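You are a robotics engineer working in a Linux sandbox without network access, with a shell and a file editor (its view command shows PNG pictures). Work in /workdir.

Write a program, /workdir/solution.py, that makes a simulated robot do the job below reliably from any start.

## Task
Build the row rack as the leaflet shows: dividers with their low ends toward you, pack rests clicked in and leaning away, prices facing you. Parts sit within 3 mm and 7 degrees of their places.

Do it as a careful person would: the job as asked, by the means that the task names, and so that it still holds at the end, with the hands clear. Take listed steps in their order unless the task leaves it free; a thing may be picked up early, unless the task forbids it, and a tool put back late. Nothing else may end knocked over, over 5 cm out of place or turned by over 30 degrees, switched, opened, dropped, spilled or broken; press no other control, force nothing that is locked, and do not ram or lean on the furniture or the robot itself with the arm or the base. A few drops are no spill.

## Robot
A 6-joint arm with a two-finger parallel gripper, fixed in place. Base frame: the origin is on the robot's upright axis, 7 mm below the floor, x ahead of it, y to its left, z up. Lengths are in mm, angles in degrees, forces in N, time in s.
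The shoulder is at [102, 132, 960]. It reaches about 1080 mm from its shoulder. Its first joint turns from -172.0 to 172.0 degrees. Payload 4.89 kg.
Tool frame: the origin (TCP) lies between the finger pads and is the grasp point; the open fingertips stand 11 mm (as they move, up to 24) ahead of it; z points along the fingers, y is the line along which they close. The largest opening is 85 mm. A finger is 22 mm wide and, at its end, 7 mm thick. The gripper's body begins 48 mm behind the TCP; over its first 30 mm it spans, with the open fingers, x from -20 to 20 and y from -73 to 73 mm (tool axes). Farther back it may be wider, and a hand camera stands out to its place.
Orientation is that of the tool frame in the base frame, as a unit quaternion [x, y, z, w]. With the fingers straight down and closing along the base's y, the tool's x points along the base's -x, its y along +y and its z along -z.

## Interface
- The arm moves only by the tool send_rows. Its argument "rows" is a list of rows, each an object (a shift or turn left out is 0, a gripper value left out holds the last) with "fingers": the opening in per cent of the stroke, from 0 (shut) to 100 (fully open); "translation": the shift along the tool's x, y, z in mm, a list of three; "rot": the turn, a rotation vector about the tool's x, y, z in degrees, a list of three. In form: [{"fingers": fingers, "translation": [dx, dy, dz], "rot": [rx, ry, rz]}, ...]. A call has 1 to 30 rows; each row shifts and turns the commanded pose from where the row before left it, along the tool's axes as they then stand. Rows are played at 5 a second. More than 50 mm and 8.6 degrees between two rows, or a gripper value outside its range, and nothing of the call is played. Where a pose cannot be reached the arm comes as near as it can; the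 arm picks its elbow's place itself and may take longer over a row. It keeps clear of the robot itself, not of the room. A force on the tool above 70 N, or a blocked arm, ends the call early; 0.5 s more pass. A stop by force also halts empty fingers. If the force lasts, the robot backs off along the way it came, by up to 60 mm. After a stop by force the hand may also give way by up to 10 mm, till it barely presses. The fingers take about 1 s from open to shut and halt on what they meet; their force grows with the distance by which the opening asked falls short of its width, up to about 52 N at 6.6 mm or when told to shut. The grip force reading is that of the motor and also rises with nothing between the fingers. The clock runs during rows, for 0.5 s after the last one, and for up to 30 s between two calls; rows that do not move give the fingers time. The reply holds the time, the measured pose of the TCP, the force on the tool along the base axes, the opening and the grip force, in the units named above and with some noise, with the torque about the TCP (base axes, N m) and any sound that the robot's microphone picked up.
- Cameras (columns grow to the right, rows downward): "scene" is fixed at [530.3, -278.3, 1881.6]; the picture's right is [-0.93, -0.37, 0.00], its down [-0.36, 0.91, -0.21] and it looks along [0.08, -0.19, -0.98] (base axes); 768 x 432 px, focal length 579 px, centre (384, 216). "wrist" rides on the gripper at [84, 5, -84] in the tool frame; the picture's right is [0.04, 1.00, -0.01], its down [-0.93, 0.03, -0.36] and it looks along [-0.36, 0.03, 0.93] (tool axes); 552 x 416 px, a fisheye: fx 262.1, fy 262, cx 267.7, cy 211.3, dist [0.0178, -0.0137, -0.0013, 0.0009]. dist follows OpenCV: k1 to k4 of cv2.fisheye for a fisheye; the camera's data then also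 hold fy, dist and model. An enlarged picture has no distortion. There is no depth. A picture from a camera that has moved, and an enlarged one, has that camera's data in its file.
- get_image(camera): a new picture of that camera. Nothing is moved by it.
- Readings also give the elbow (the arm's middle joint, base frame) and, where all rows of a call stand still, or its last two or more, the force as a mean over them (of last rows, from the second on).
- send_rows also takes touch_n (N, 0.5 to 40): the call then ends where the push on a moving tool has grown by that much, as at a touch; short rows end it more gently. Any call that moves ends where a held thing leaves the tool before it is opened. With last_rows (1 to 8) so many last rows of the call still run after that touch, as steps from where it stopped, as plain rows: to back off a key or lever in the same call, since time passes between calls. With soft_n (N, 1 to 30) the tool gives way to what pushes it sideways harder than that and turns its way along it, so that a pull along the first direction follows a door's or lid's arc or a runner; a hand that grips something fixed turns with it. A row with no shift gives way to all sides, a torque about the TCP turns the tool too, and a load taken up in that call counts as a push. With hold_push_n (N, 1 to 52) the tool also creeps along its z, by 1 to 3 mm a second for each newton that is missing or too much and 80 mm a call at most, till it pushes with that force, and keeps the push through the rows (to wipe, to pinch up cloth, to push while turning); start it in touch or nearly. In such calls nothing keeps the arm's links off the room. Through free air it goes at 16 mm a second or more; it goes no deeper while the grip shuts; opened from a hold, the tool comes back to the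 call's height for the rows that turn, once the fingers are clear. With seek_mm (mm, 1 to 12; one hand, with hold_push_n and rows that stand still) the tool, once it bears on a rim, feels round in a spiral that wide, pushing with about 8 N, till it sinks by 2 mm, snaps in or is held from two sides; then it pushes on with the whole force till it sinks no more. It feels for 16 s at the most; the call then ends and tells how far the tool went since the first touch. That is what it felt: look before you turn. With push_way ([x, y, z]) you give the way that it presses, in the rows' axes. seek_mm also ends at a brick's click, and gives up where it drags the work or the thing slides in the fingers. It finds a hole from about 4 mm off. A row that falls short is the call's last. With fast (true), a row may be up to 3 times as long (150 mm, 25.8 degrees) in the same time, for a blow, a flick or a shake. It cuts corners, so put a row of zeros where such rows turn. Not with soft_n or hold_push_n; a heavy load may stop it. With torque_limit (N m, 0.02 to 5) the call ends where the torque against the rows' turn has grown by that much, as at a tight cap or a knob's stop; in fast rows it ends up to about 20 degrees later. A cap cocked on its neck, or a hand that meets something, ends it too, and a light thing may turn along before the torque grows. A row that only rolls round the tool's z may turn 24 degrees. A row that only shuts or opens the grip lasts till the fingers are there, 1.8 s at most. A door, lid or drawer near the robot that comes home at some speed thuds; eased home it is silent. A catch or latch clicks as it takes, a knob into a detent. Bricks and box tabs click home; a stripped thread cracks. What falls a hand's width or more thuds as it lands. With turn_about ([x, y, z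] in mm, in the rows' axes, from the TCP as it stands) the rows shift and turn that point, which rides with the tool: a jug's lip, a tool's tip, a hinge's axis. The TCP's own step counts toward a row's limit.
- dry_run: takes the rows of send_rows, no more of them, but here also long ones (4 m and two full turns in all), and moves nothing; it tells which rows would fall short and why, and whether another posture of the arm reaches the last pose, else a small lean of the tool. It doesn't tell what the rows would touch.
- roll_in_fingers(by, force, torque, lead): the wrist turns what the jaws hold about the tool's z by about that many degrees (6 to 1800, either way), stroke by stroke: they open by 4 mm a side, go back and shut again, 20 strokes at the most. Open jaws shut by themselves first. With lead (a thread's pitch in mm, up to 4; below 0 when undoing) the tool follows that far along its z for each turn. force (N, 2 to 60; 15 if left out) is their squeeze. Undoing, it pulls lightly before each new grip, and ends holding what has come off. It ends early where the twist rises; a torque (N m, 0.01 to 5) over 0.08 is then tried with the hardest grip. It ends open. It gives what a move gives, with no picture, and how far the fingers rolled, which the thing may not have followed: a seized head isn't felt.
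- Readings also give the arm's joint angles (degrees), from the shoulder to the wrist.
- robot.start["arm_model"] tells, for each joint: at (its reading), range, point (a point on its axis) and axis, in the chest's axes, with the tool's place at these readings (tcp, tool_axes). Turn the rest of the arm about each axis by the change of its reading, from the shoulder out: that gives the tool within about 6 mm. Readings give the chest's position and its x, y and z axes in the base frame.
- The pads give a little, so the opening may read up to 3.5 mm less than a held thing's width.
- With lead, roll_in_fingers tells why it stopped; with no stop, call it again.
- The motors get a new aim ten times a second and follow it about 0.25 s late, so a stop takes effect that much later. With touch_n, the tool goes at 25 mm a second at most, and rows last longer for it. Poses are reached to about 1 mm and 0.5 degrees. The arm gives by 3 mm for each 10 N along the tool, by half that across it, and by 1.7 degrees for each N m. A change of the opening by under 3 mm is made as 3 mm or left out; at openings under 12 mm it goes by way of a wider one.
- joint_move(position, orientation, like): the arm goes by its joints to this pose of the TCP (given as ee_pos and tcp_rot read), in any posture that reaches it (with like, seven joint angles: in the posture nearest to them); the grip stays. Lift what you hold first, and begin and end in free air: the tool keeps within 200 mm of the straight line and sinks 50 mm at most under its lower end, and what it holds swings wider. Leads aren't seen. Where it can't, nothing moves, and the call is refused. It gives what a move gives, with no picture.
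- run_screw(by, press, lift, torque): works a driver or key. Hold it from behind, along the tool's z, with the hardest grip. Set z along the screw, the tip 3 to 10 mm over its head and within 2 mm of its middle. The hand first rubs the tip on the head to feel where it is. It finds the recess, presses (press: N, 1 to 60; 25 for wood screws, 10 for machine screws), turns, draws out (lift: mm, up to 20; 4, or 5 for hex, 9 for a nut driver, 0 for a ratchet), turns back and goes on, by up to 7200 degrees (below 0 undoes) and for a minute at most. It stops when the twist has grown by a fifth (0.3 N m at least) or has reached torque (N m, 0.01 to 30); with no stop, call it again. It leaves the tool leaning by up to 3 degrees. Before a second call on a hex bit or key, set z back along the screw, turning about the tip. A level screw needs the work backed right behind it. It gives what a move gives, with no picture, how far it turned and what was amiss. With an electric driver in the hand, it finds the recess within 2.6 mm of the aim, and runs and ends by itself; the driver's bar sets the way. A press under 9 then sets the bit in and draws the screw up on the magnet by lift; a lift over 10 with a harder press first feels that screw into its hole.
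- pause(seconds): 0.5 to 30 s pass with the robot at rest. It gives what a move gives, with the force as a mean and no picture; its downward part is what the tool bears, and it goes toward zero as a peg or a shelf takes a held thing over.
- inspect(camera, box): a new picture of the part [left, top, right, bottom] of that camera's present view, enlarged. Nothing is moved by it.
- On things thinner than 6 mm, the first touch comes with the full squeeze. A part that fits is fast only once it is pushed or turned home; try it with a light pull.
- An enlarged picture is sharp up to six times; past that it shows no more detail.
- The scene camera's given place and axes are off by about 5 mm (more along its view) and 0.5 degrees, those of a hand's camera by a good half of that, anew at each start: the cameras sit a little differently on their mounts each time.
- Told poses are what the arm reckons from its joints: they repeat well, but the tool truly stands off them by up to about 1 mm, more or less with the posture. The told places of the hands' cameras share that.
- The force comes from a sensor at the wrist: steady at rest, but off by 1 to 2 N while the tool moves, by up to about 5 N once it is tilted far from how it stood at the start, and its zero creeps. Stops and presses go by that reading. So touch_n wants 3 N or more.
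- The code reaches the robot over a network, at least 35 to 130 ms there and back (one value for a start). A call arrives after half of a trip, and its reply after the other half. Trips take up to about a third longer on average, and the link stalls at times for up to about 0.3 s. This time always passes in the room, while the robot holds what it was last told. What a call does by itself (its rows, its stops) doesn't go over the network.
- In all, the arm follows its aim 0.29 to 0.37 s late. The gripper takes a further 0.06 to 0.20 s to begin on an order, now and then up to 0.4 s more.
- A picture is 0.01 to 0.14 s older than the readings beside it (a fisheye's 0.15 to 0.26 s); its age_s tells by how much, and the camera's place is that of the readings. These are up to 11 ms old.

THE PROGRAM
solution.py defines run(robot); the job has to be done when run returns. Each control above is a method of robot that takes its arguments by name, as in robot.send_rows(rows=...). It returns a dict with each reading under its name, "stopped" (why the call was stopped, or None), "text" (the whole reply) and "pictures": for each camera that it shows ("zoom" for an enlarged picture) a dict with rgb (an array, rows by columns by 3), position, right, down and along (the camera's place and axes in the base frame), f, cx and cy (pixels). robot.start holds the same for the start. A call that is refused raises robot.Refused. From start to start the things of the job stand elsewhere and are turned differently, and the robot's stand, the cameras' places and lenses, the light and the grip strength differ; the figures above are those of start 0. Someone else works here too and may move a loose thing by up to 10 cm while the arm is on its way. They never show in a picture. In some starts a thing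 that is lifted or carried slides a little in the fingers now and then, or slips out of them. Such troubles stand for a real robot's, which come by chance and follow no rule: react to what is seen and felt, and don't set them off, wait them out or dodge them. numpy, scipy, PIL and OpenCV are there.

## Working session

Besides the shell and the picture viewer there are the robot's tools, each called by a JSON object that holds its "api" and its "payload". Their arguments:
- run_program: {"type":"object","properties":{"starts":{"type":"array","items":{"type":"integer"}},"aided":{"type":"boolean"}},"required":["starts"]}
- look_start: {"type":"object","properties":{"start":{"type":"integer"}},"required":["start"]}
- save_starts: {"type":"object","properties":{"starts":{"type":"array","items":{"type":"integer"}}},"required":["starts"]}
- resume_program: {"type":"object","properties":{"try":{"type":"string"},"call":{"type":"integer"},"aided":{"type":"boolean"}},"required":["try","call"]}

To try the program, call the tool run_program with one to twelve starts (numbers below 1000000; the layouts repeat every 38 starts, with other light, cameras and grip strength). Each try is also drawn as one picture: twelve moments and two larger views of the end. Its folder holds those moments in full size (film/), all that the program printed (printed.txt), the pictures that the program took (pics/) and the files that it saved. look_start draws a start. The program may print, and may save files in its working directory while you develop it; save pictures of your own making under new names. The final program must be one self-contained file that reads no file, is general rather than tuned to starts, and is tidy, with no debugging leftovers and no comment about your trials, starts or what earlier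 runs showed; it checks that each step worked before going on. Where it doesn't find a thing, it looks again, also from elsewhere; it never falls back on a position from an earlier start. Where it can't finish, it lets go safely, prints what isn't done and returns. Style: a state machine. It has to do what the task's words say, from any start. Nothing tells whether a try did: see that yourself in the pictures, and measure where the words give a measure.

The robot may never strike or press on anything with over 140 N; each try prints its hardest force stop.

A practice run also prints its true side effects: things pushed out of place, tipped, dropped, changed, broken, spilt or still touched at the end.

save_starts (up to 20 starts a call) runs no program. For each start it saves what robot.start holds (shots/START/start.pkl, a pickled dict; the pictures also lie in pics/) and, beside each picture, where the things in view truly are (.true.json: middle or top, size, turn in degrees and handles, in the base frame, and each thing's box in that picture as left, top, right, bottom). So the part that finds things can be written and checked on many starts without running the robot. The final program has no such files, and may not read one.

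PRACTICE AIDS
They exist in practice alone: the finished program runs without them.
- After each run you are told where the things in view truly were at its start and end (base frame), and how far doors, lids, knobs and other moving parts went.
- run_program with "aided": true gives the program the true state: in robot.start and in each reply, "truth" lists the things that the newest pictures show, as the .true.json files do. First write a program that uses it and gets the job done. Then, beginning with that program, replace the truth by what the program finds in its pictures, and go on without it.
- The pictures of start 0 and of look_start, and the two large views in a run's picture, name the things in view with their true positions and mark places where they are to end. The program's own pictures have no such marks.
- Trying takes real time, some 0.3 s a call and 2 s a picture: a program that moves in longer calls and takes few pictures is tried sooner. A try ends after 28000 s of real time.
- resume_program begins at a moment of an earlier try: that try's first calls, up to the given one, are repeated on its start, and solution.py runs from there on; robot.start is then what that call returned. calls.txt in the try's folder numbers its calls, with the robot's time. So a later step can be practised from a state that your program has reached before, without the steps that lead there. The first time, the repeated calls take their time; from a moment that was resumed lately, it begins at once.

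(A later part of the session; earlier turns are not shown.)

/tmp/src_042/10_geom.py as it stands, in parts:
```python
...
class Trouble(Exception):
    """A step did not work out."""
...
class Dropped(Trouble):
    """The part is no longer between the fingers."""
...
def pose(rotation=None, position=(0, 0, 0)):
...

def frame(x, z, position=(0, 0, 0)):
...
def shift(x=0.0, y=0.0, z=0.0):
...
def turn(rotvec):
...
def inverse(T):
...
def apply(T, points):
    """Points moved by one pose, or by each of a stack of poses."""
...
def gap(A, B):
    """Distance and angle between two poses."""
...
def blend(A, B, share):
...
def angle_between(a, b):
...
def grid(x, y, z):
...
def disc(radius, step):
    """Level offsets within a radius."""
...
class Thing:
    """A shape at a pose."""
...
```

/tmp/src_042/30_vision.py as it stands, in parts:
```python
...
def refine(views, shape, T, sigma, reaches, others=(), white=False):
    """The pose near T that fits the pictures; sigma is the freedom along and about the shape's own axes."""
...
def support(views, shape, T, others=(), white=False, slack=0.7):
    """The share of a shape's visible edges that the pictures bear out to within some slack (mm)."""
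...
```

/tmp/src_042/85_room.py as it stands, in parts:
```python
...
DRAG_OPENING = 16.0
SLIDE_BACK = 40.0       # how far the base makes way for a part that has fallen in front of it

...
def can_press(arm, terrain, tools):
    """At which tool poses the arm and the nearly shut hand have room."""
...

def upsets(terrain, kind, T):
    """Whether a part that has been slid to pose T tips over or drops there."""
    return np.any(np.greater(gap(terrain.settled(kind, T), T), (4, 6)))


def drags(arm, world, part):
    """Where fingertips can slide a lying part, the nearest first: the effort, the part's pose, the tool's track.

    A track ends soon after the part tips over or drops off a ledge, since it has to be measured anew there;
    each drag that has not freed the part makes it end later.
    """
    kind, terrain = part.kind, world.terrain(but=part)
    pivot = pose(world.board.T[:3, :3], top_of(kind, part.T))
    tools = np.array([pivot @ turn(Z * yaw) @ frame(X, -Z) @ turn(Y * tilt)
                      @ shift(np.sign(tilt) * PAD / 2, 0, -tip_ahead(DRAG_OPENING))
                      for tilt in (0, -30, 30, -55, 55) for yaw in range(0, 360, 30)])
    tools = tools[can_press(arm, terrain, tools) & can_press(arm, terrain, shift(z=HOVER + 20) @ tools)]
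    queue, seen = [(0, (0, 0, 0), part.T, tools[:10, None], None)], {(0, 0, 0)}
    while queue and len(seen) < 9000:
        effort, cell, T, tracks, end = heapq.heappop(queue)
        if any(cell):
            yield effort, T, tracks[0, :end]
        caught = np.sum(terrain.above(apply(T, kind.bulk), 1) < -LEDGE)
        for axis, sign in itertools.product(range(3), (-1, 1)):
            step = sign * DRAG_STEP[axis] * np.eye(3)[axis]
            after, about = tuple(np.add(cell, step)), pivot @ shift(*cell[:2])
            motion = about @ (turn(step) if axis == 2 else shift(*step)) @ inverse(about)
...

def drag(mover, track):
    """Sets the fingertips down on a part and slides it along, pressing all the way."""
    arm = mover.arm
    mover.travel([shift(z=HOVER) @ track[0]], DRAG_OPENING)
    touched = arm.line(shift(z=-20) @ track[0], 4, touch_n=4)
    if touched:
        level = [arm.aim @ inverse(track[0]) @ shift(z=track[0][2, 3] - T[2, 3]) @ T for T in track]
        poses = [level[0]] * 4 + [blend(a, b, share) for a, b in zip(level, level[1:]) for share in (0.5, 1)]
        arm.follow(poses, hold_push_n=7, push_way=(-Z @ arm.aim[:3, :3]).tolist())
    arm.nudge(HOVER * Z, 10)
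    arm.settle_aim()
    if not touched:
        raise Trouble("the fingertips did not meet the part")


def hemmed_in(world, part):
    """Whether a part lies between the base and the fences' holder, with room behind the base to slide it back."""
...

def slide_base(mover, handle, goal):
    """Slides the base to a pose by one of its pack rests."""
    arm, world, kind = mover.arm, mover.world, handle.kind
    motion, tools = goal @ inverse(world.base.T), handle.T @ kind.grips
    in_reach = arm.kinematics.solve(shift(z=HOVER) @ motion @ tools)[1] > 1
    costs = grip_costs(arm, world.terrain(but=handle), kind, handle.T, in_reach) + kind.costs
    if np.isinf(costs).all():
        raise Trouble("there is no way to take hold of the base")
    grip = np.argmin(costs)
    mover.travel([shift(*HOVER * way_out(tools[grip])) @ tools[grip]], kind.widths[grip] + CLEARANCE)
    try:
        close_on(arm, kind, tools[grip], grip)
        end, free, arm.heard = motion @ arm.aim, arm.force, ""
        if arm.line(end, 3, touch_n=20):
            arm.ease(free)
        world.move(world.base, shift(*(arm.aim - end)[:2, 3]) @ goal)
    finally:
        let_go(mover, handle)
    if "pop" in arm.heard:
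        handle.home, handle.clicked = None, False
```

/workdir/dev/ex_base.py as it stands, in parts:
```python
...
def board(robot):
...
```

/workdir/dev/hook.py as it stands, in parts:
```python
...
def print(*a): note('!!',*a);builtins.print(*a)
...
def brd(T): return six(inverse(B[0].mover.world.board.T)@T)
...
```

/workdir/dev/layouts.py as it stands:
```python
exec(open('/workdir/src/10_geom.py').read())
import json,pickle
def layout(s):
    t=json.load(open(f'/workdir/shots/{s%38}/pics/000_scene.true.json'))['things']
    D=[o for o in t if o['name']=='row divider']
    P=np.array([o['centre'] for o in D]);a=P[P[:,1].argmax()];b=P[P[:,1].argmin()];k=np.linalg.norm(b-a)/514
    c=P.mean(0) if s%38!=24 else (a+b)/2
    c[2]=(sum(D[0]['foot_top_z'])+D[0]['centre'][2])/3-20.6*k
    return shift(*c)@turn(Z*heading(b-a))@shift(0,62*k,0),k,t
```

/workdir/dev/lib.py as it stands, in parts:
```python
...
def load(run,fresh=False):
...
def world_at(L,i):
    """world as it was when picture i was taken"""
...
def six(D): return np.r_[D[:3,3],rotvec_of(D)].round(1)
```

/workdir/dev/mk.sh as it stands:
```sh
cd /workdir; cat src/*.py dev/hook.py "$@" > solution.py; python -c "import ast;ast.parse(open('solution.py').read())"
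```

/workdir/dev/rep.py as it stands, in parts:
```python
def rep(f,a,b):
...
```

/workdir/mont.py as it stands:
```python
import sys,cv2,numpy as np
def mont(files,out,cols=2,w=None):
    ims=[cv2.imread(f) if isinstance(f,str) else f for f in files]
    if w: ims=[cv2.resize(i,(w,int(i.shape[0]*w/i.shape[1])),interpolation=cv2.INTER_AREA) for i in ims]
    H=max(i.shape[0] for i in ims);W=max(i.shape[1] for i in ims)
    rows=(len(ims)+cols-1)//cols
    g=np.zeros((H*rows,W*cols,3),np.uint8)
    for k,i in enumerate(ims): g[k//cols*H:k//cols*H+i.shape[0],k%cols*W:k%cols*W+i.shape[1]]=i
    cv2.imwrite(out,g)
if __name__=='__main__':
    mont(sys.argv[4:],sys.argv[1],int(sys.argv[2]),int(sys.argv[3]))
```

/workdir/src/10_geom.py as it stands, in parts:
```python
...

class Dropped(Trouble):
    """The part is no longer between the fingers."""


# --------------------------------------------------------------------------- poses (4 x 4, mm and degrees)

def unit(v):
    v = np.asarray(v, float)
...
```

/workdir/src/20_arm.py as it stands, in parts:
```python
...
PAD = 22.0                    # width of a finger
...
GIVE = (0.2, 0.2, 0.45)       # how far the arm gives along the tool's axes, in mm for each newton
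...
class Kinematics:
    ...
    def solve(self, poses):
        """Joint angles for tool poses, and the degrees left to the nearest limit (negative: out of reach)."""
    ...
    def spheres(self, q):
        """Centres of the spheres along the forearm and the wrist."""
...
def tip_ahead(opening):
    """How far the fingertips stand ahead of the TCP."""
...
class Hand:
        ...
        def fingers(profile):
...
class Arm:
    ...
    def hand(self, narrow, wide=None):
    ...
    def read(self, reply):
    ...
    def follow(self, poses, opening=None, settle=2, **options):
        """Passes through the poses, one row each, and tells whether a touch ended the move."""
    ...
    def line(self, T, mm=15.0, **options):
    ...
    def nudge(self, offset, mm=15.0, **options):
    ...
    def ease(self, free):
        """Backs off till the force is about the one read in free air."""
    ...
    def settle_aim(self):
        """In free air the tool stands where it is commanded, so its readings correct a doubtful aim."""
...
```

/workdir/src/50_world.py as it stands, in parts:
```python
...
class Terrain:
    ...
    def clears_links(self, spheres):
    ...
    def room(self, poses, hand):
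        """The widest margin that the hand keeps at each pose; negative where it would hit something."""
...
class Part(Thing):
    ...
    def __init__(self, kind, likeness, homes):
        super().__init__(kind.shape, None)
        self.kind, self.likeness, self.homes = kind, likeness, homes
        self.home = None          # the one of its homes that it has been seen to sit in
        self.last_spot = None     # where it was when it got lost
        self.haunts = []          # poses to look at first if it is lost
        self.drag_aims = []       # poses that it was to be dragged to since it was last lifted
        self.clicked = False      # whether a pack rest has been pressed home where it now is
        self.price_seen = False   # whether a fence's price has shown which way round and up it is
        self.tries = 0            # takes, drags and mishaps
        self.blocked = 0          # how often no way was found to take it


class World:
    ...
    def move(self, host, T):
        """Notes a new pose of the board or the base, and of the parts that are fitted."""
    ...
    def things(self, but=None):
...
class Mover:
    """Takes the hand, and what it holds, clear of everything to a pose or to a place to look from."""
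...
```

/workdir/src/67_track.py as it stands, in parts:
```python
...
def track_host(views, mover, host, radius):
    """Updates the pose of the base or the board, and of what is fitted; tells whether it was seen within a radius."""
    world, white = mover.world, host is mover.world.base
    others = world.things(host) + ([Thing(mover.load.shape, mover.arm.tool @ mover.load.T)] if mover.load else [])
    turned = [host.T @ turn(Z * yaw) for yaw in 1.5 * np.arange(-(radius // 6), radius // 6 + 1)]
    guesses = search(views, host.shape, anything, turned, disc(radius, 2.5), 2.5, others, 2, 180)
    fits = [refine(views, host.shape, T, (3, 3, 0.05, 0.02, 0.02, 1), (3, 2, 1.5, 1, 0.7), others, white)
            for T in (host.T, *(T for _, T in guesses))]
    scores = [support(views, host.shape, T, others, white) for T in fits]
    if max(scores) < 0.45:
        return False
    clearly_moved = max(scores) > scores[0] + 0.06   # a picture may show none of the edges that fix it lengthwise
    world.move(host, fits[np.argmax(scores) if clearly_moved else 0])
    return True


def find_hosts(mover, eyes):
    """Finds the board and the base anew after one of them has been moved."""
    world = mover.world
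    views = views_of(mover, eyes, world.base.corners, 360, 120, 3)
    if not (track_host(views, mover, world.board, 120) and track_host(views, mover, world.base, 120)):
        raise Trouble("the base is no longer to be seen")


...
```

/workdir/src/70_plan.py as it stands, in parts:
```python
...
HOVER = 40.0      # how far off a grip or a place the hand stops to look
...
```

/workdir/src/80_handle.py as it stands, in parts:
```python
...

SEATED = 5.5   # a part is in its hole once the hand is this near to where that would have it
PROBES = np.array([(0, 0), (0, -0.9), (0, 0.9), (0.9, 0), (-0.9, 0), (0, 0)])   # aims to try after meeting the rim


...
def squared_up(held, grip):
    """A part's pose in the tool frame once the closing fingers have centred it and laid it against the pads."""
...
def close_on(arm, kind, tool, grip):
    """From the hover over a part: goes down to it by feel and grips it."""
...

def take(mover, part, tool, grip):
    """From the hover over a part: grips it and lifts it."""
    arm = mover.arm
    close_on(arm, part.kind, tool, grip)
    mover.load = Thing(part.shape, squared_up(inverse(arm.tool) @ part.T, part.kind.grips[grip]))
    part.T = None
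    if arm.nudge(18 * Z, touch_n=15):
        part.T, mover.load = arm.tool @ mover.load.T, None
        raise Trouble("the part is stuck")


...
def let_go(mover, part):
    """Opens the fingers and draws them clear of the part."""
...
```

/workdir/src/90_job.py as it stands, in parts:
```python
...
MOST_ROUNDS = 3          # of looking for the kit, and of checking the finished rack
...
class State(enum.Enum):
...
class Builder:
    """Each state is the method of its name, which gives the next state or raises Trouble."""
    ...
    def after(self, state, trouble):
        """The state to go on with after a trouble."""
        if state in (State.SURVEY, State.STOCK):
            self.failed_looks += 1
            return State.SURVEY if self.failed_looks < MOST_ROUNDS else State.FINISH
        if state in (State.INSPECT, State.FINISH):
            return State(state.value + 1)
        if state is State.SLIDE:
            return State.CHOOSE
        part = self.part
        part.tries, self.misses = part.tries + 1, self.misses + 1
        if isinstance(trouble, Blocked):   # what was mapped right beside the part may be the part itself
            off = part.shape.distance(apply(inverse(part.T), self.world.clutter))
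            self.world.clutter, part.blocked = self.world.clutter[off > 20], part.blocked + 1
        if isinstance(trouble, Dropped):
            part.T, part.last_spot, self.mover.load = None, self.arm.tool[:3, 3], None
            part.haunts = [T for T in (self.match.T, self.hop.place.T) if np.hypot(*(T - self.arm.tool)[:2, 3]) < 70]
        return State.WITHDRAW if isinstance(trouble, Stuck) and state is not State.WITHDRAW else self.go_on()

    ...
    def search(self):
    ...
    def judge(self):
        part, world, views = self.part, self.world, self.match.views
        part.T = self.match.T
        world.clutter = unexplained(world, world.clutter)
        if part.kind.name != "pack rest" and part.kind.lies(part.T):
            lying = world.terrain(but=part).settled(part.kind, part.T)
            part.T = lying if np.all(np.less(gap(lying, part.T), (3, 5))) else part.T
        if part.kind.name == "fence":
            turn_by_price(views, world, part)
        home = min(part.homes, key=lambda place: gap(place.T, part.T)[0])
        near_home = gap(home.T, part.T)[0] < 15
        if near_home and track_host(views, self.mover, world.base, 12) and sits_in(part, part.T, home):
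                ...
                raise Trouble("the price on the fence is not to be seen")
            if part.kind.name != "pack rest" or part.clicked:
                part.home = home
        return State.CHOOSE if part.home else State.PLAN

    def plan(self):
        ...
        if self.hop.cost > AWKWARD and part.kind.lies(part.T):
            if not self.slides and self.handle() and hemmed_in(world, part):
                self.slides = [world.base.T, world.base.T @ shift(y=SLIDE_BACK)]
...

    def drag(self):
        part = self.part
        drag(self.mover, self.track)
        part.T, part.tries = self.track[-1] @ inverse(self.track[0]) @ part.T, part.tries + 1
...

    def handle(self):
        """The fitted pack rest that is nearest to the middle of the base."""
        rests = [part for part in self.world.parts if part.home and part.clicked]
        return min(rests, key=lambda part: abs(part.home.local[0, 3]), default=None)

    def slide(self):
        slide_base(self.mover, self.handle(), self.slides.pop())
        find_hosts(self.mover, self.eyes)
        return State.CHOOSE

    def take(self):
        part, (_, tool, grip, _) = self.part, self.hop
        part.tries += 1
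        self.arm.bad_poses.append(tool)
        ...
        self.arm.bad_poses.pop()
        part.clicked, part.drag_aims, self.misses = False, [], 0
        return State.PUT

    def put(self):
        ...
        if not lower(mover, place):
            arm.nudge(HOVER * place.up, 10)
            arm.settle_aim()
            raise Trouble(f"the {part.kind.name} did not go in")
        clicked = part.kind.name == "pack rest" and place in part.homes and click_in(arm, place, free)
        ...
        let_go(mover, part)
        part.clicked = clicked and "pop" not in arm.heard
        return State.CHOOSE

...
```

View /tmp/m.png

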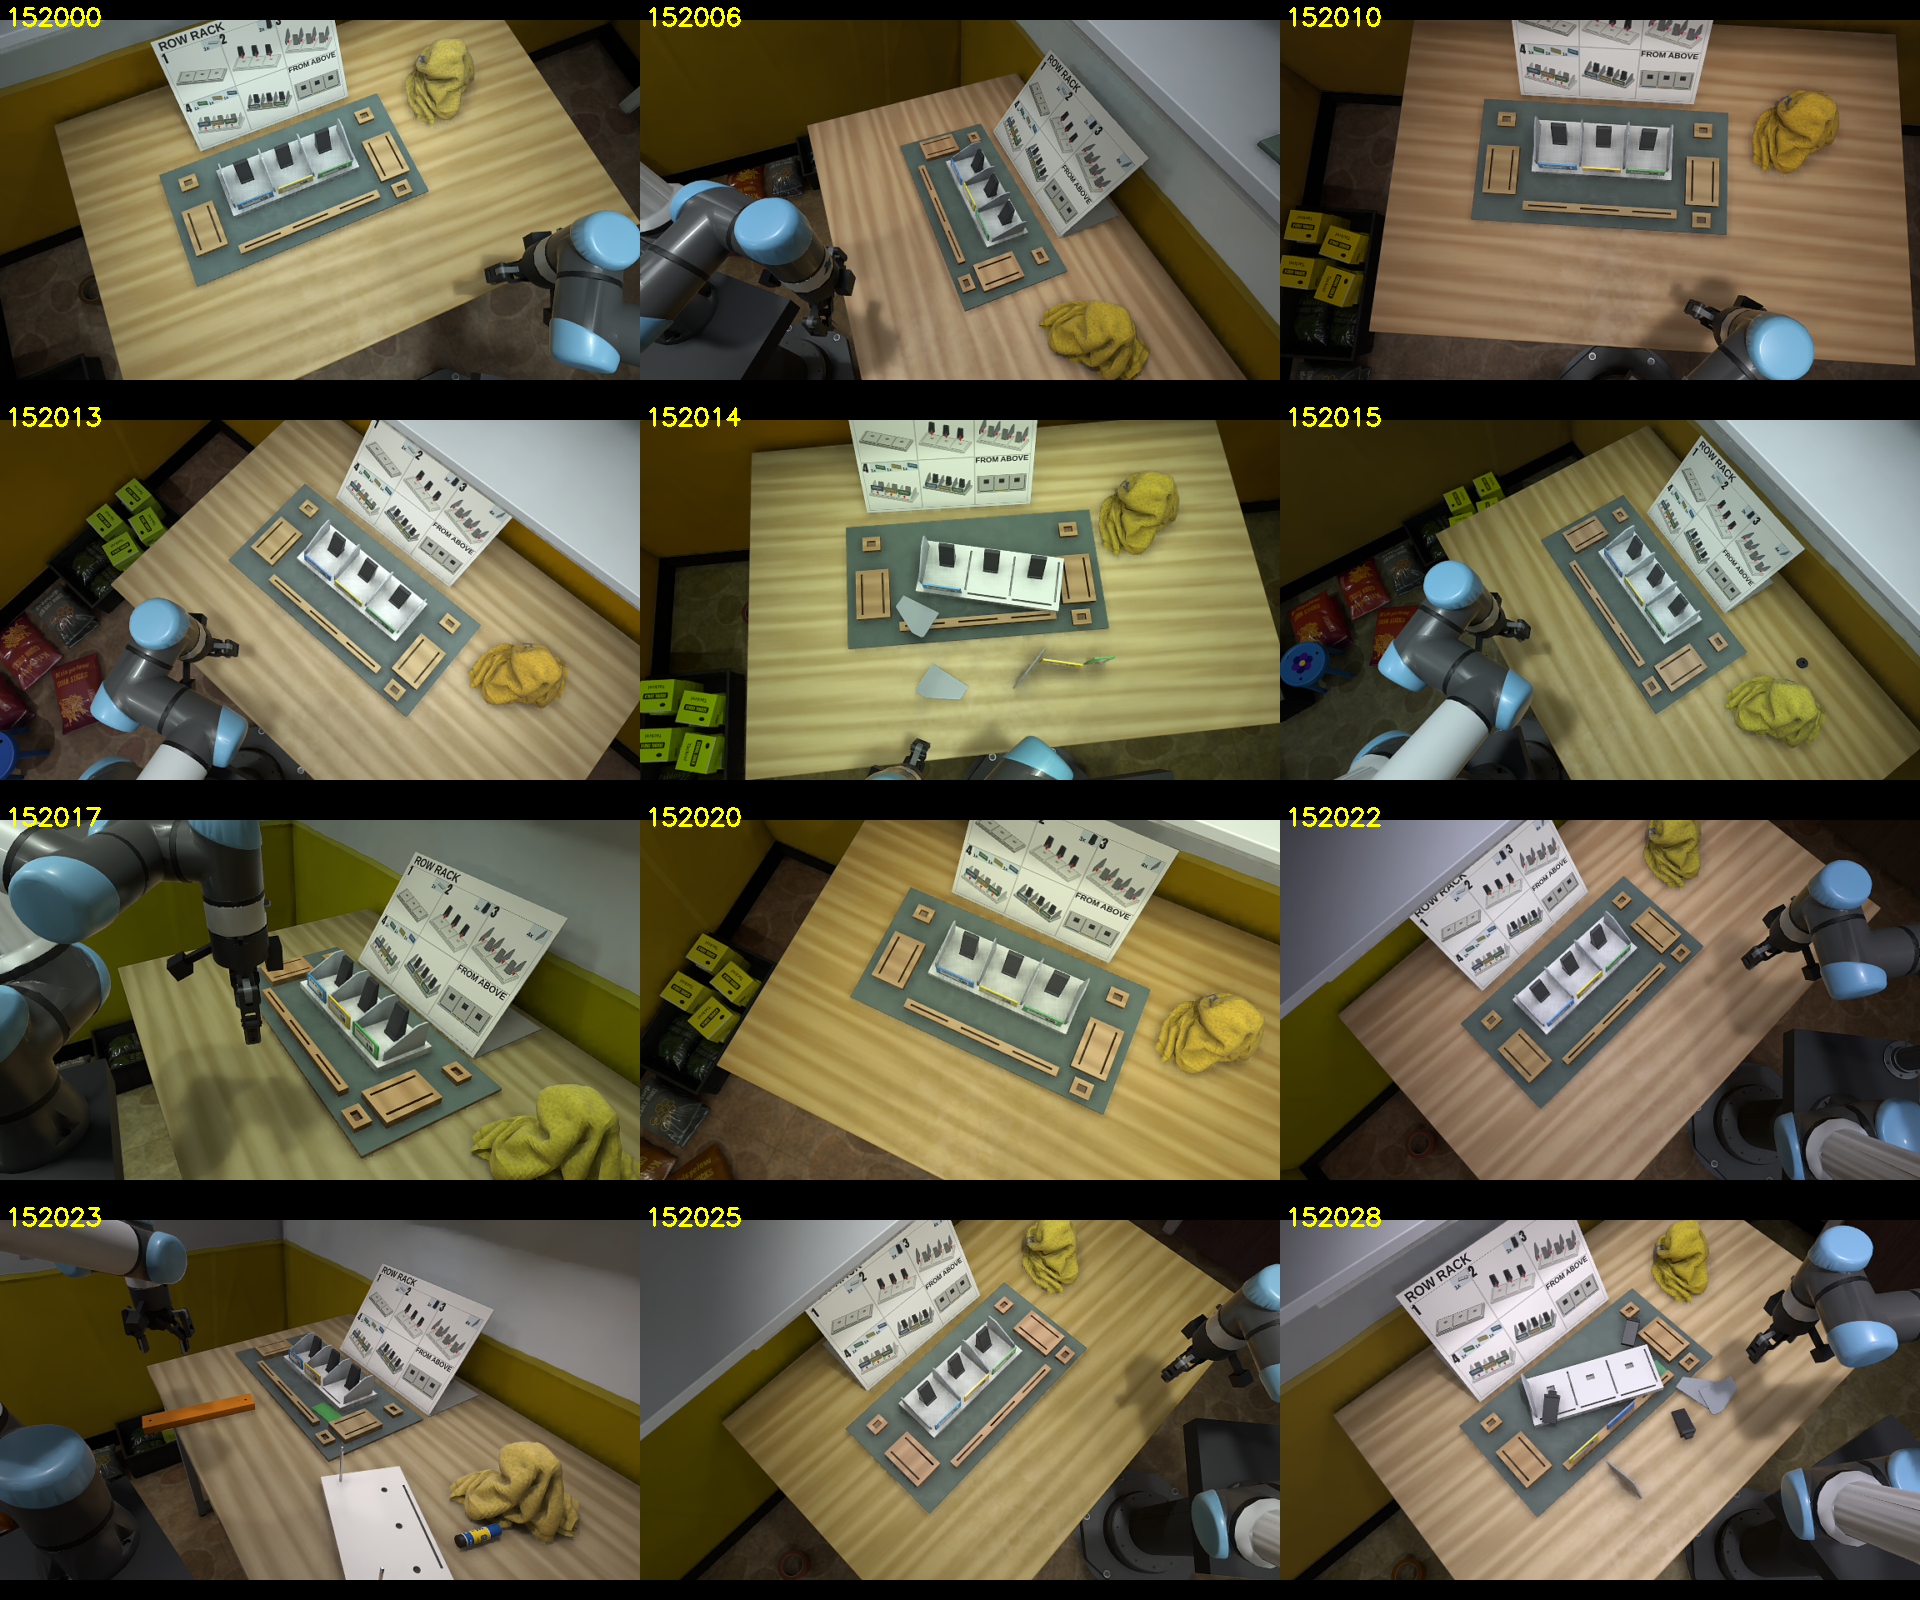

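```bash
cd /workdir && python - <<'E'
import cv2
im=cv2.imread('runs/044_start152014/film.png');print(im.shape)
h=im.shape[0];cv2.imwrite('/tmp/m.png',im[int(h*0.58):])
E
```

```text
(1000, 1280, 3)
```

View /tmp/m.png

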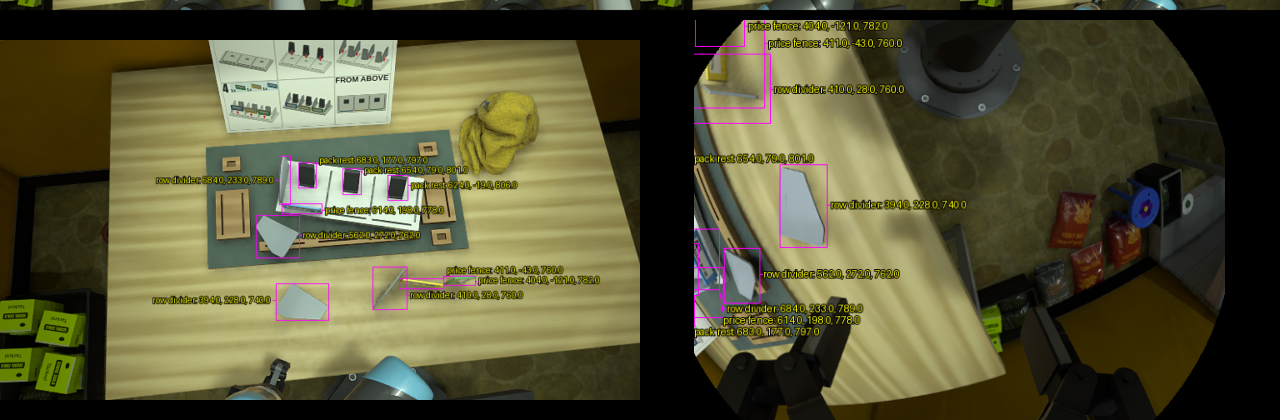

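```bash
cd /workdir && cat dev/rep.py && grep -l "no longer to be seen" runs/0[34]*/printed.txt; cp -r src /tmp/src044 && cp -r src dev/src044 && python - <<'E'
exec(open('dev/rep.py').read())
rep('10','''class Dropped(Trouble):
    """The part is no longer between the fingers."""
''','''class Dropped(Trouble):
    """The part is no longer between the fingers."""


class Lost(Trouble):
    """The base is not to be found again."""
''')
rep('80','''def take(mover, part, tool, grip):
    """From the hover over a part: grips it and lifts it."""
    arm = mover.arm
    close_on(arm, part.kind, tool, grip)
    mover.load = Thing(part.shape, squared_up(inverse(arm.tool) @ part.T, part.kind.grips[grip]))
    part.T = None
    if arm.nudge(18 * Z, touch_n=15):
        part.T, mover.load = arm.tool @ mover.load.T, None
        raise Trouble("the part is stuck")
''','''def lift(arm, free):
    """Lifts the held part and tells whether it came free; if it is stuck or brings the base along, puts it back."""
    start = arm.aim
    stuck = arm.nudge(18 * Z, touch_n=15) or (free - arm.force)[2] > TOO_HEAVY
    if stuck:
        arm.line(start, 3, touch_n=20)
    return not stuck


def take(mover, part, tool, grip):
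    """From the hover over a part: grips it and lifts it."""
    arm, free = mover.arm, mover.arm.force
    close_on(arm, part.kind, tool, grip)
    mover.load = Thing(part.shape, squared_up(inverse(arm.tool) @ part.T, part.kind.grips[grip]))
    part.T = None
    part.fast = not lift(arm, free)
    if part.fast:
        part.T, mover.load = arm.tool @ mover.load.T, None
        raise Trouble("the part is stuck")
''')
rep('80','''SEATED = 5.5   # a part is in its hole once the hand is this near to where that would have it
''','''SEATED = 5.5      # a part is in its hole once the hand is this near to where that would have it
TOO_HEAVY = 4.0   # newtons: more than a part weighs, less than one end of the base
''')
rep('50','''        self.clicked = False      # whether a pack rest has been pressed home where it now is
''','''        self.fast = False         # whether it has clicked in, or has withstood a pull, where it now is
''')
rep('90','''            if part.kind.name != "pack rest" or part.clicked:''','''            if part.kind.name != "pack rest" or part.fast:''')
rep('90','''        part.clicked, part.drag_aims, self.misses = False, [], 0''','''        part.drag_aims, self.misses = [], 0''')
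rep('90','''            arm.nudge(HOVER * place.up, 10)
            arm.settle_aim()
            raise''','''            arm.ease(free)
            if lift(arm, free):
                arm.nudge(20 * Z, 10)
                arm.settle_aim()
            else:
                let_go(mover, part)
            raise''')
rep('90','''        part.clicked = clicked and "pop" not in arm.heard''','''        part.fast = clicked and arm.heard.rfind("pop") <= arm.heard.rfind("snap")''')
rep('90','''            if not self.slides and self.handle() and hemmed_in(world, part):''','''            if not self.slides and hemmed_in(world, part):''')
rep('90','''    def handle(self):
        """The fitted pack rest that is nearest to the middle of the base."""
        rests = [part for part in self.world.parts if part.home and part.clicked]
        return min(rests, key=lambda part: abs(part.home.local[0, 3]), default=None)

    def slide(self):
        slide_base(self.mover, self.handle(), self.slides.pop())
        find_hosts(self.mover, self.eyes)
        return State.CHOOSE
''','''    def slide(self):
        world, goal = self.world, self.slides.pop()
        if gap(world.base.T, goal)[0] > 10:
            drag(self.mover, plan_slide(self.arm, world, goal), SLIDE_PRESS)
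            world.move(world.base, goal)
            find_hosts(self.mover, self.eyes)
        return State.CHOOSE
''')
rep('90','''        drag(self.mover, self.track)''','''        drag(self.mover, self.track, DRAG_PRESS)''')
rep('90','''        if state is State.SLIDE:
            return State.CHOOSE
''','''        self.failed_looks += isinstance(trouble, Lost)
        if self.failed_looks > 2 * MOST_ROUNDS:
            return State.FINISH
        if state is State.SLIDE:
            return State.CHOOSE
''')
rep('67','''        raise Trouble("the base is no longer to be seen")''','''        raise Lost("the base is no longer to be seen")''')
s=open('src/85_room.py').read()
s=s[:s.index('def slide_base')]+'''def plan_slide(arm, world, goal):
    """The tool's track that slides the base to a pose, with the fingertips near the middle of its top."""
    terrain, base, way = world.terrain(), world.base.T, (goal - world.base.T)[:3, 3]
    spots = apply(base, world.scale * grid(range(-30, 31, 15), (-23, 0), [2.5]))
    tools = np.concatenate([pressing_on(arm, terrain, pose(base[:3, :3], spot)) for spot in spots])
    q, spare = arm.kinematics.solve(shift(*way + HOVER * Z) @ tools)
    tools = tools[(spare > 1) & terrain.clears_links(arm.kinematics.spheres(q))]
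    if not len(tools):
        raise Trouble("there is no room to press on the base")
    local = inverse(base) @ tools
    cost = np.abs(local[:, 0, 3]) + 20 * np.abs(local[:, 1, 1]) + angle_between(local[:, :3, 2], -Z)
    tool = tools[np.argmin(cost - 3 * terrain.room(tools, arm.hand(DRAG_OPENING)))]
    return [shift(*share * way) @ tool for share in np.linspace(0, 1, 9)]
'''
open('src/85_room.py','w').write(s)
rep('85','''def upsets(terrain, kind, T):''','''def pressing_on(arm, terrain, spot):
    """The tool poses in which the fingertips can come down on the origin of a level frame, the most upright first."""
    tools = np.array([spot @ turn(Z * yaw) @ frame(X, -Z) @ turn(Y * tilt)
                      @ shift(np.sign(tilt) * PAD / 2, 0, -tip_ahead(DRAG_OPENING))
                      for tilt in (0, -30, 30, -55, 55) for yaw in range(0, 360, 30)])
    return tools[can_press(arm, terrain, tools) & can_press(arm, terrain, shift(z=HOVER + 20) @ tools)]


def upsets(terrain, kind, T):''')
rep('85','''    tools = np.array([pivot @ turn(Z * yaw) @ frame(X, -Z) @ turn(Y * tilt)
                      @ shift(np.sign(tilt) * PAD / 2, 0, -tip_ahead(DRAG_OPENING))
                      for tilt in (0, -30, 30, -55, 55) for yaw in range(0, 360, 30)])
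    tools = tools[can_press(arm, terrain, tools) & can_press(arm, terrain, shift(z=HOVER + 20) @ tools)]
    queue, seen = [(0, (0, 0, 0), part.T, tools[:10, None], None)], {(0, 0, 0)}
''','''    queue, seen = [(0, (0, 0, 0), part.T, pressing_on(arm, terrain, pivot)[:10, None], None)], {(0, 0, 0)}
''')
rep('85','''def drag(mover, track):
    """Sets the fingertips down on a part and slides it along, pressing all the way."""''','''def drag(mover, track, newtons):
    """Sets the fingertips down on a thing and slides it along, pressing all the way."""''')
rep('85','''        poses = [level[0]] * 4 + [blend(a, b, share) for a, b in zip(level, level[1:]) for share in (0.5, 1)]
        arm.follow(poses, hold_push_n=7, push_way=(-Z @ arm.aim[:3, :3]).tolist())
    arm.nudge(HOVER * Z, 10)''','''        poses = [level[0]] * 5 + [blend(a, b, share) for a, b in zip(level, level[1:]) for share in (0.5, 1)]
        arm.follow(poses, hold_push_n=newtons, push_way=(-Z @ arm.aim[:3, :3]).tolist())
    arm.nudge((HOVER + GIVE[2] * newtons) * Z, 10)''')
rep('85','''        raise Trouble("the fingertips did not meet the part")''','''        raise Trouble("the fingertips met nothing")''')
rep('85','''SLIDE_BACK = 40.0 ''','''DRAG_PRESS = 7.0        # newtons on a part that is dragged
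SLIDE_PRESS = 36.0      # newtons on the base, for the fingertips' friction to overcome its own
SLIDE_BACK = 40.0 ''')
E
grep -n "clicked" src/*.py; grep -n "def refine" -A42 src/30_vision.py
```

```text
def rep(f,a,b):
    import glob
    f=glob.glob(f'/workdir/src/{f}*')[0] if f[0].isdigit() else f
    s=open(f).read();assert s.count(a)==1,(s.count(a),a);open(f,'w').write(s.replace(a,b))
runs/044_start152014/printed.txt
runs/044_start152028/printed.txt
src/50_world.py:89:        self.fast = False         # whether it has clicked in, or has withstood a pull, where it now is
src/90_job.py:213:        clicked = part.kind.name == "pack rest" and place in part.homes and click_in(arm, place, free)
src/90_job.py:216:        part.fast = clicked and arm.heard.rfind("pop") <= arm.heard.rfind("snap")
209:def refine(views, shape, T, sigma, reaches, others=(), white=False):
210-    """The pose near T that fits the pictures; sigma is the freedom along and about the shape's own axes."""
211-    cameras = [view.camera for view in views]
212-
213-    def model(x):
214-        return T @ shift(*shape.middle) @ twist(x) @ shift(*-shape.middle), cameras
215-
216-    return model(fit(views, shape, model, sigma, reaches, others, white))[0]
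217-
218-
219-def support(views, shape, T, others=(), white=False, slack=0.7):
220-    """The share of a shape's visible edges that the pictures bear out to within some slack (mm)."""
221-    found, expected = 0.0, 5.0
222-    for view in views:
223-        chosen, weights, uv, normals = outline_in(view, shape, T, others)
224-        if len(chosen):
225-            pixels = max(1.0, slack * view.magnification(apply(T, shape.points[chosen].mean(axis=0))))
226-            offsets, strength = view.edges_near(uv, normals, 3 * pixels, shape.on_top[chosen] & white)
227-            found += weights @ (ramp(np.abs(offsets), 1.6 * pixels, 0.8 * pixels) * ramp(strength, 0.15, 0.45))
228-            expected += weights.sum()
229-    return found / expected
230-
231-
232-def clearest(views, point, count):
233-    """The views that show a point's surroundings largest."""
234-    around = point + grid((-20, 20), (-20, 20), [0])
235-    worth = [view.shows(around).mean() * view.magnification(point) for view in views]
236-    return [views[i] for i in np.argsort(worth)[::-1][:count] if worth[i] > 0]
237-
238-
239-def resemblance(views, likeness, points, others=()):
240-    """The mean likeness with which the pictures show each of some points."""
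241-    total, count = np.zeros(len(points)), np.full(len(points), 0.3)
242-    for view in views:
243-        shown = view.shows(points, others)
244-        total += shown * likeness(view.colours(points))
245-        count += shown
246-    return total / count
247-
248-
249-def search(views, shape, likeness, poses, offsets, cell, others=(), keep=6, count=72):
250-    """Tries each pose at each offset against coarse edge and colour maps; gives the best that differ."""
251-    poses = np.asarray(poses)
```

```bash
cd /workdir && cat > /tmp/t.py <<'E'
exec(open('/workdir/dev/lib.py').read())
for run,idxs in (('044_start152014',(160,163,166)),('044_start152028',(216,230)),('044_start152023',(208,))):
  L=load(run)
  for i in idxs:
    w,p=world_at(L,i);views=[L['view'](j) for j in range(i,i+3)];host=w.base;radius=120
    others=w.things(host)
    turned = [host.T @ turn(Z * yaw) for yaw in 1.5 * np.arange(-(radius // 6), radius // 6 + 1)]
    guesses = search(views, host.shape, anything, turned, disc(radius, 2.5), 2.5, others, 2, 180)
    for T in (host.T,*(T for _,T in guesses)):
        a=refine(views, host.shape, T, (3, 3, 0.05, 0.02, 0.02, 1), (3, 2, 1.5, 1, 0.7), others, True)
        b=refine(views, host.shape, T, (3, 3, 3,2,2, 1), (8,6,4,3, 2, 1.5, 1, 0.7), others, True)
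        print(run,i,*['%.2f %s'%(support(views,host.shape,q,others,True),six(inverse(w.board.T)@q)) for q in (a,b)])
E
python /tmp/t.py
```

```text
044_start152014 160 0.10 [-4.5  0.1  0.1 -0.2 -0.1 -0.7] 0.10 [-3.8  1.1 -1.9 -2.3 -0.2 -0.1]
044_start152014 160 0.60 [ 73.  -48.4   0.1  -0.2  -0.1 -14.5] 0.84 [ 73.4 -44.8   7.8  -0.3  -2.6 -13.2]
044_start152014 160 0.45 [ 79.8 -50.8   0.1  -0.2  -0.1 -14.8] 0.84 [ 73.4 -44.8   7.8  -0.3  -2.6 -13.2]
044_start152014 163 0.44 [ 36.9 -36.4   0.1  -0.2  -0.1 -12.5] 0.86 [ 37.2 -34.9   7.7  -0.1  -2.6 -11.9]
044_start152014 163 0.44 [ 36.9 -36.4   0.1  -0.2  -0.1 -12.5] 0.86 [ 37.2 -34.9   7.7  -0.1  -2.6 -11.9]
044_start152014 163 0.33 [ 49.3 -39.1   0.1  -0.2  -0.1 -12.5] 0.58 [ 49.7 -37.5   8.5  -0.   -2.6 -11.9]
044_start152014 166 0.45 [ 37.6 -36.4   0.1  -0.1  -0.  -12.4] 0.88 [ 37.8 -34.9   7.6  -0.   -2.6 -11.9]
044_start152014 166 0.43 [ 38.2 -33.8   0.1  -0.2  -0.  -11.5] 0.88 [ 37.8 -34.9   7.6  -0.   -2.6 -11.9]
044_start152014 166 0.32 [ 48.4 -38.8   0.1  -0.1  -0.  -12.5] 0.88 [ 37.8 -34.9   7.6  -0.   -2.6 -11.9]
044_start152028 216 0.96 [-1.7 36.   0.2  0.  -0.   0.4] 0.96 [-1.8 36.1  0.1  0.3 -0.1  0.4]
044_start152028 216 0.96 [-1.7 36.   0.2  0.  -0.   0.4] 0.96 [-1.8 36.1  0.1  0.3 -0.1  0.4]
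044_start152028 216 0.49 [-1.9 30.3  0.2  0.  -0.   3.1] 0.64 [-2.  33.   1.1  0.7  0.1  1.9]
044_start152028 230 0.07 [-4.6 35.4  0.2  0.  -0.   0.5] 0.10 [-6.6 38.1 -6.8 -2.6 -1.2 -0.3]
044_start152028 230 0.17 [ 26.  -37.2  -0.    0.   -0.  -30.3] 0.30 [ 25.8 -39.9   4.2   0.    2.4 -34.1]
044_start152028 230 0.17 [-56.1  18.3   0.2   0.   -0.  -31.2] 0.25 [-56.5  18.3   3.    0.9  -0.9 -34. ]
044_start152023 208 0.92 [ 0.6  1.9 -0.1 -0.1 -0.1  0.6] 0.92 [0.6 1.9 0.  0.3 0.1 0.7]
044_start152023 208 0.92 [ 0.6  1.9 -0.1 -0.1 -0.1  0.6] 0.92 [0.7 1.9 0.  0.3 0.1 0.7]
044_start152023 208 0.61 [-8.4  1.8 -0.1 -0.1 -0.1  0.7] 0.59 [-8.4  1.8  0.2  0.3  0.3  0.7]
```

```bash
cd /workdir && python - <<'E'
exec(open('dev/rep.py').read())
rep('67','''    if max(scores) < 0.45:
        return False
''','''    if white and len(views) > 1:   # one end of the base may have got onto something, or off it
        tilted = refine(views, host.shape, fits[np.argmax(scores)], (3, 3, 3, 2, 2, 1), (8, 5, 3, 2, 1, 0.7), others, white)
        score = support(views, host.shape, tilted, others, white)
        if score > max(*scores, 0.5) + 0.2:
            fits, scores = [tilted], [score]
    if max(scores) < 0.45:
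        return False
''')
rep('67','''        tilted = refine(views, host.shape, fits[np.argmax(scores)], (3, 3, 3, 2, 2, 1), (8, 5, 3, 2, 1, 0.7), others, white)
''','''        start = fits[np.argmax(scores)]
        tilted = refine(views, host.shape, start, (3, 3, 3, 2, 2, 1), (8, 6, 4, 3, 2, 1.5, 1, 0.7), others, white)
''')
E
cat > /tmp/t.py <<'E'
exec(open('/workdir/dev/lib.py').read())
for run,idxs in (('044_start152014',(163,)),('044_start152028',(216,)),('044_start152023',(208,220))):
  L=load(run)
  for i in idxs:
    w,p=world_at(L,i);views=[L['view'](j) for j in range(i,i+3)];m=Mover(L['arm'],L['eyes']);m.world=w
    print(run,i,track_host(views,m,w.base,120),six(inverse(w.board.T)@w.base.T))
    for dy in (40,-40):
        t=time.time()
        try: tr=plan_slide(L['arm'],w,w.base.T@shift(y=dy));print('  ',six(inverse(w.base.T)@tr[0]),six(inverse(w.base.T)@tr[-1]),w.terrain().room(np.array(tr[:1]),L['arm'].hand(16)),time.time()-t)
        except Trouble as e: print(e)
E
python /tmp/t.py; awk 'length>120{print FILENAME": "FNR}' src/*.py; ls dev; cat dev/drop.py
```

```text
044_start152014 163 True [ 37.2 -34.9   7.7  -0.1  -2.6 -11.9]
   [  0.  -23.4  27.  127.3 127.3  -0. ] [  0.   16.6  27.  127.3 127.3  -0. ] [9.] 0.16871118545532227
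   [  0.  -23.4  27.  127.3 127.3  -0. ] [  0.  -63.4  27.  127.3 127.3  -0. ] [9.] 0.16235733032226562
044_start152028 216 True [-1.7 36.   0.2  0.  -0.   0.4]
   [  -0.   -22.8   27.   127.3 -127.3    0. ] [   0.    17.2   27.   127.3 -127.3    0. ] [15.] 0.15438055992126465
   [  -0.   -22.8   27.   127.3 -127.3    0. ] [  -0.   -62.8   27.   127.3 -127.3    0. ] [15.] 0.15305614471435547
044_start152023 208 True [ 0.6  1.9 -0.1 -0.1 -0.1  0.6]
   [   0.   -22.6   26.9 -127.3 -127.3    0. ] [   0.    17.4   26.9 -127.3 -127.3    0. ] [6.] 0.1402130126953125
   [   0.   -22.6   26.9 -127.3 -127.3    0. ] [   0.   -62.6   26.9 -127.3 -127.3    0. ] [6.] 0.13625311851501465
044_start152023 220 True [-0.4 -0.6 -0.1 -0.1 -0.   0.6]
   [   0.   -22.6   26.9 -127.3 -127.3   -0. ] [  -0.    17.4   26.9 -127.3 -127.3   -0. ] [9.] 0.14140105247497559
   [   0.   -22.6   26.9 -127.3 -127.3   -0. ] [   0.   -62.6   26.9 -127.3 -127.3   -0. ] [9.] 0.13988518714904785
arm_old.py
bench.pkl
cal4.pkl
cases.py
collect.py
drop.py
ends.py
ex2_lib.py
ex3.py
ex3_lib.py
ex4.py
ex5.py
ex6.py
ex7.py
ex8.py
ex_base.py
fit1.py
fit2.py
fit3.py
geom_old.py
hook.py
layouts.py
leaf.py
lib.py
mk.sh
mkbench.py
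ortho.py
reach.py
reach2.py
reachdata.py
rep.py
s.sh
shapefit.py
smoke.py
src044
stand.py
t_009.py
t_any.py
t_b2.py
t_base.py
t_bench.py
t_blob.py
t_board.py
t_cal.py
t_clut.py
t_col.py
t_crop.py
t_dims.py
t_drag.py
t_fail.py
t_fing.py
t_hue.py
t_inspect.py
t_lab.py
t_last.py
t_leaf.py
t_load.py
t_low.py
t_mem.py
t_off.py
t_plan.py
t_plan.sh
t_plan2.py
t_print.py
t_print2.py
t_relief.py
t_rest.py
t_search.py
t_search2.py
t_show.py
t_sight.py
t_speck.py
t_stock.py
t_stuck.py
t_survey.py
t_twin.py
t_up.py
t_wood.py
t_wood2.py
t_wood3.py
t_wood4.py
t_yl.py
tops.py
tr.sh
truth.py
v.py
why.py

RNG=[None];DROPPED=set()
_follow=Arm.follow
def _f(self,poses,opening=None,settle=2,**o):
    b=B[0]
    if RNG[0] is None: RNG[0]=np.random.default_rng(int(np.sum(b.eyes.lenses['scene']['rgb'])))
    if TAG[0]=='put' and settle==3 and b.mover.load and id(b.part) not in DROPPED:
        DROPPED.add(id(b.part))
        if RNG[0].random()<(0.2 if b.part.kind.name=='pack rest' else 0.35):
            n=RNG[0].integers(1,len(poses)+1);_follow(self,poses[:n],None,0);self.grip(self.opening+10);note('DROP at',brd(self.tool@b.mover.load.T),n,len(poses));self.send([STILL]*3)
            raise Dropped('dropped on purpose')
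    return _follow(self,poses,opening,settle,**o)
Arm.follow=_f
```

```bash
cd /workdir && cat > dev/slidetest.py <<'E'

STEP=[0];_choose=Builder.choose
def _c(self):
    global SLIDE_PRESS
    w=self.world;done=[p for p in w.parts if p.home]
    if not done: return _choose(self)
    STEP[0]+=1;n=STEP[0];print('step',n,'base',brd(w.base.T),'board',six(w.board.T))
    if n==1: done[0].home=None;done[0].fast=False;self.orig=w.base.T;return _choose(self)
    if n>5: return State.FINISH
    SLIDE_PRESS=36 if n<4 else 22
    self.slides=[self.orig@shift(y=40*(n%2==0))];return State.SLIDE
Builder.choose=_c
E
sh dev/mk.sh && python dev/smoke.py 030_start38027:187 | uniq -c | tail; sh dev/mk.sh dev/slidetest.py; python -c "import solution"
```

```text
      1 The rack is built.
```

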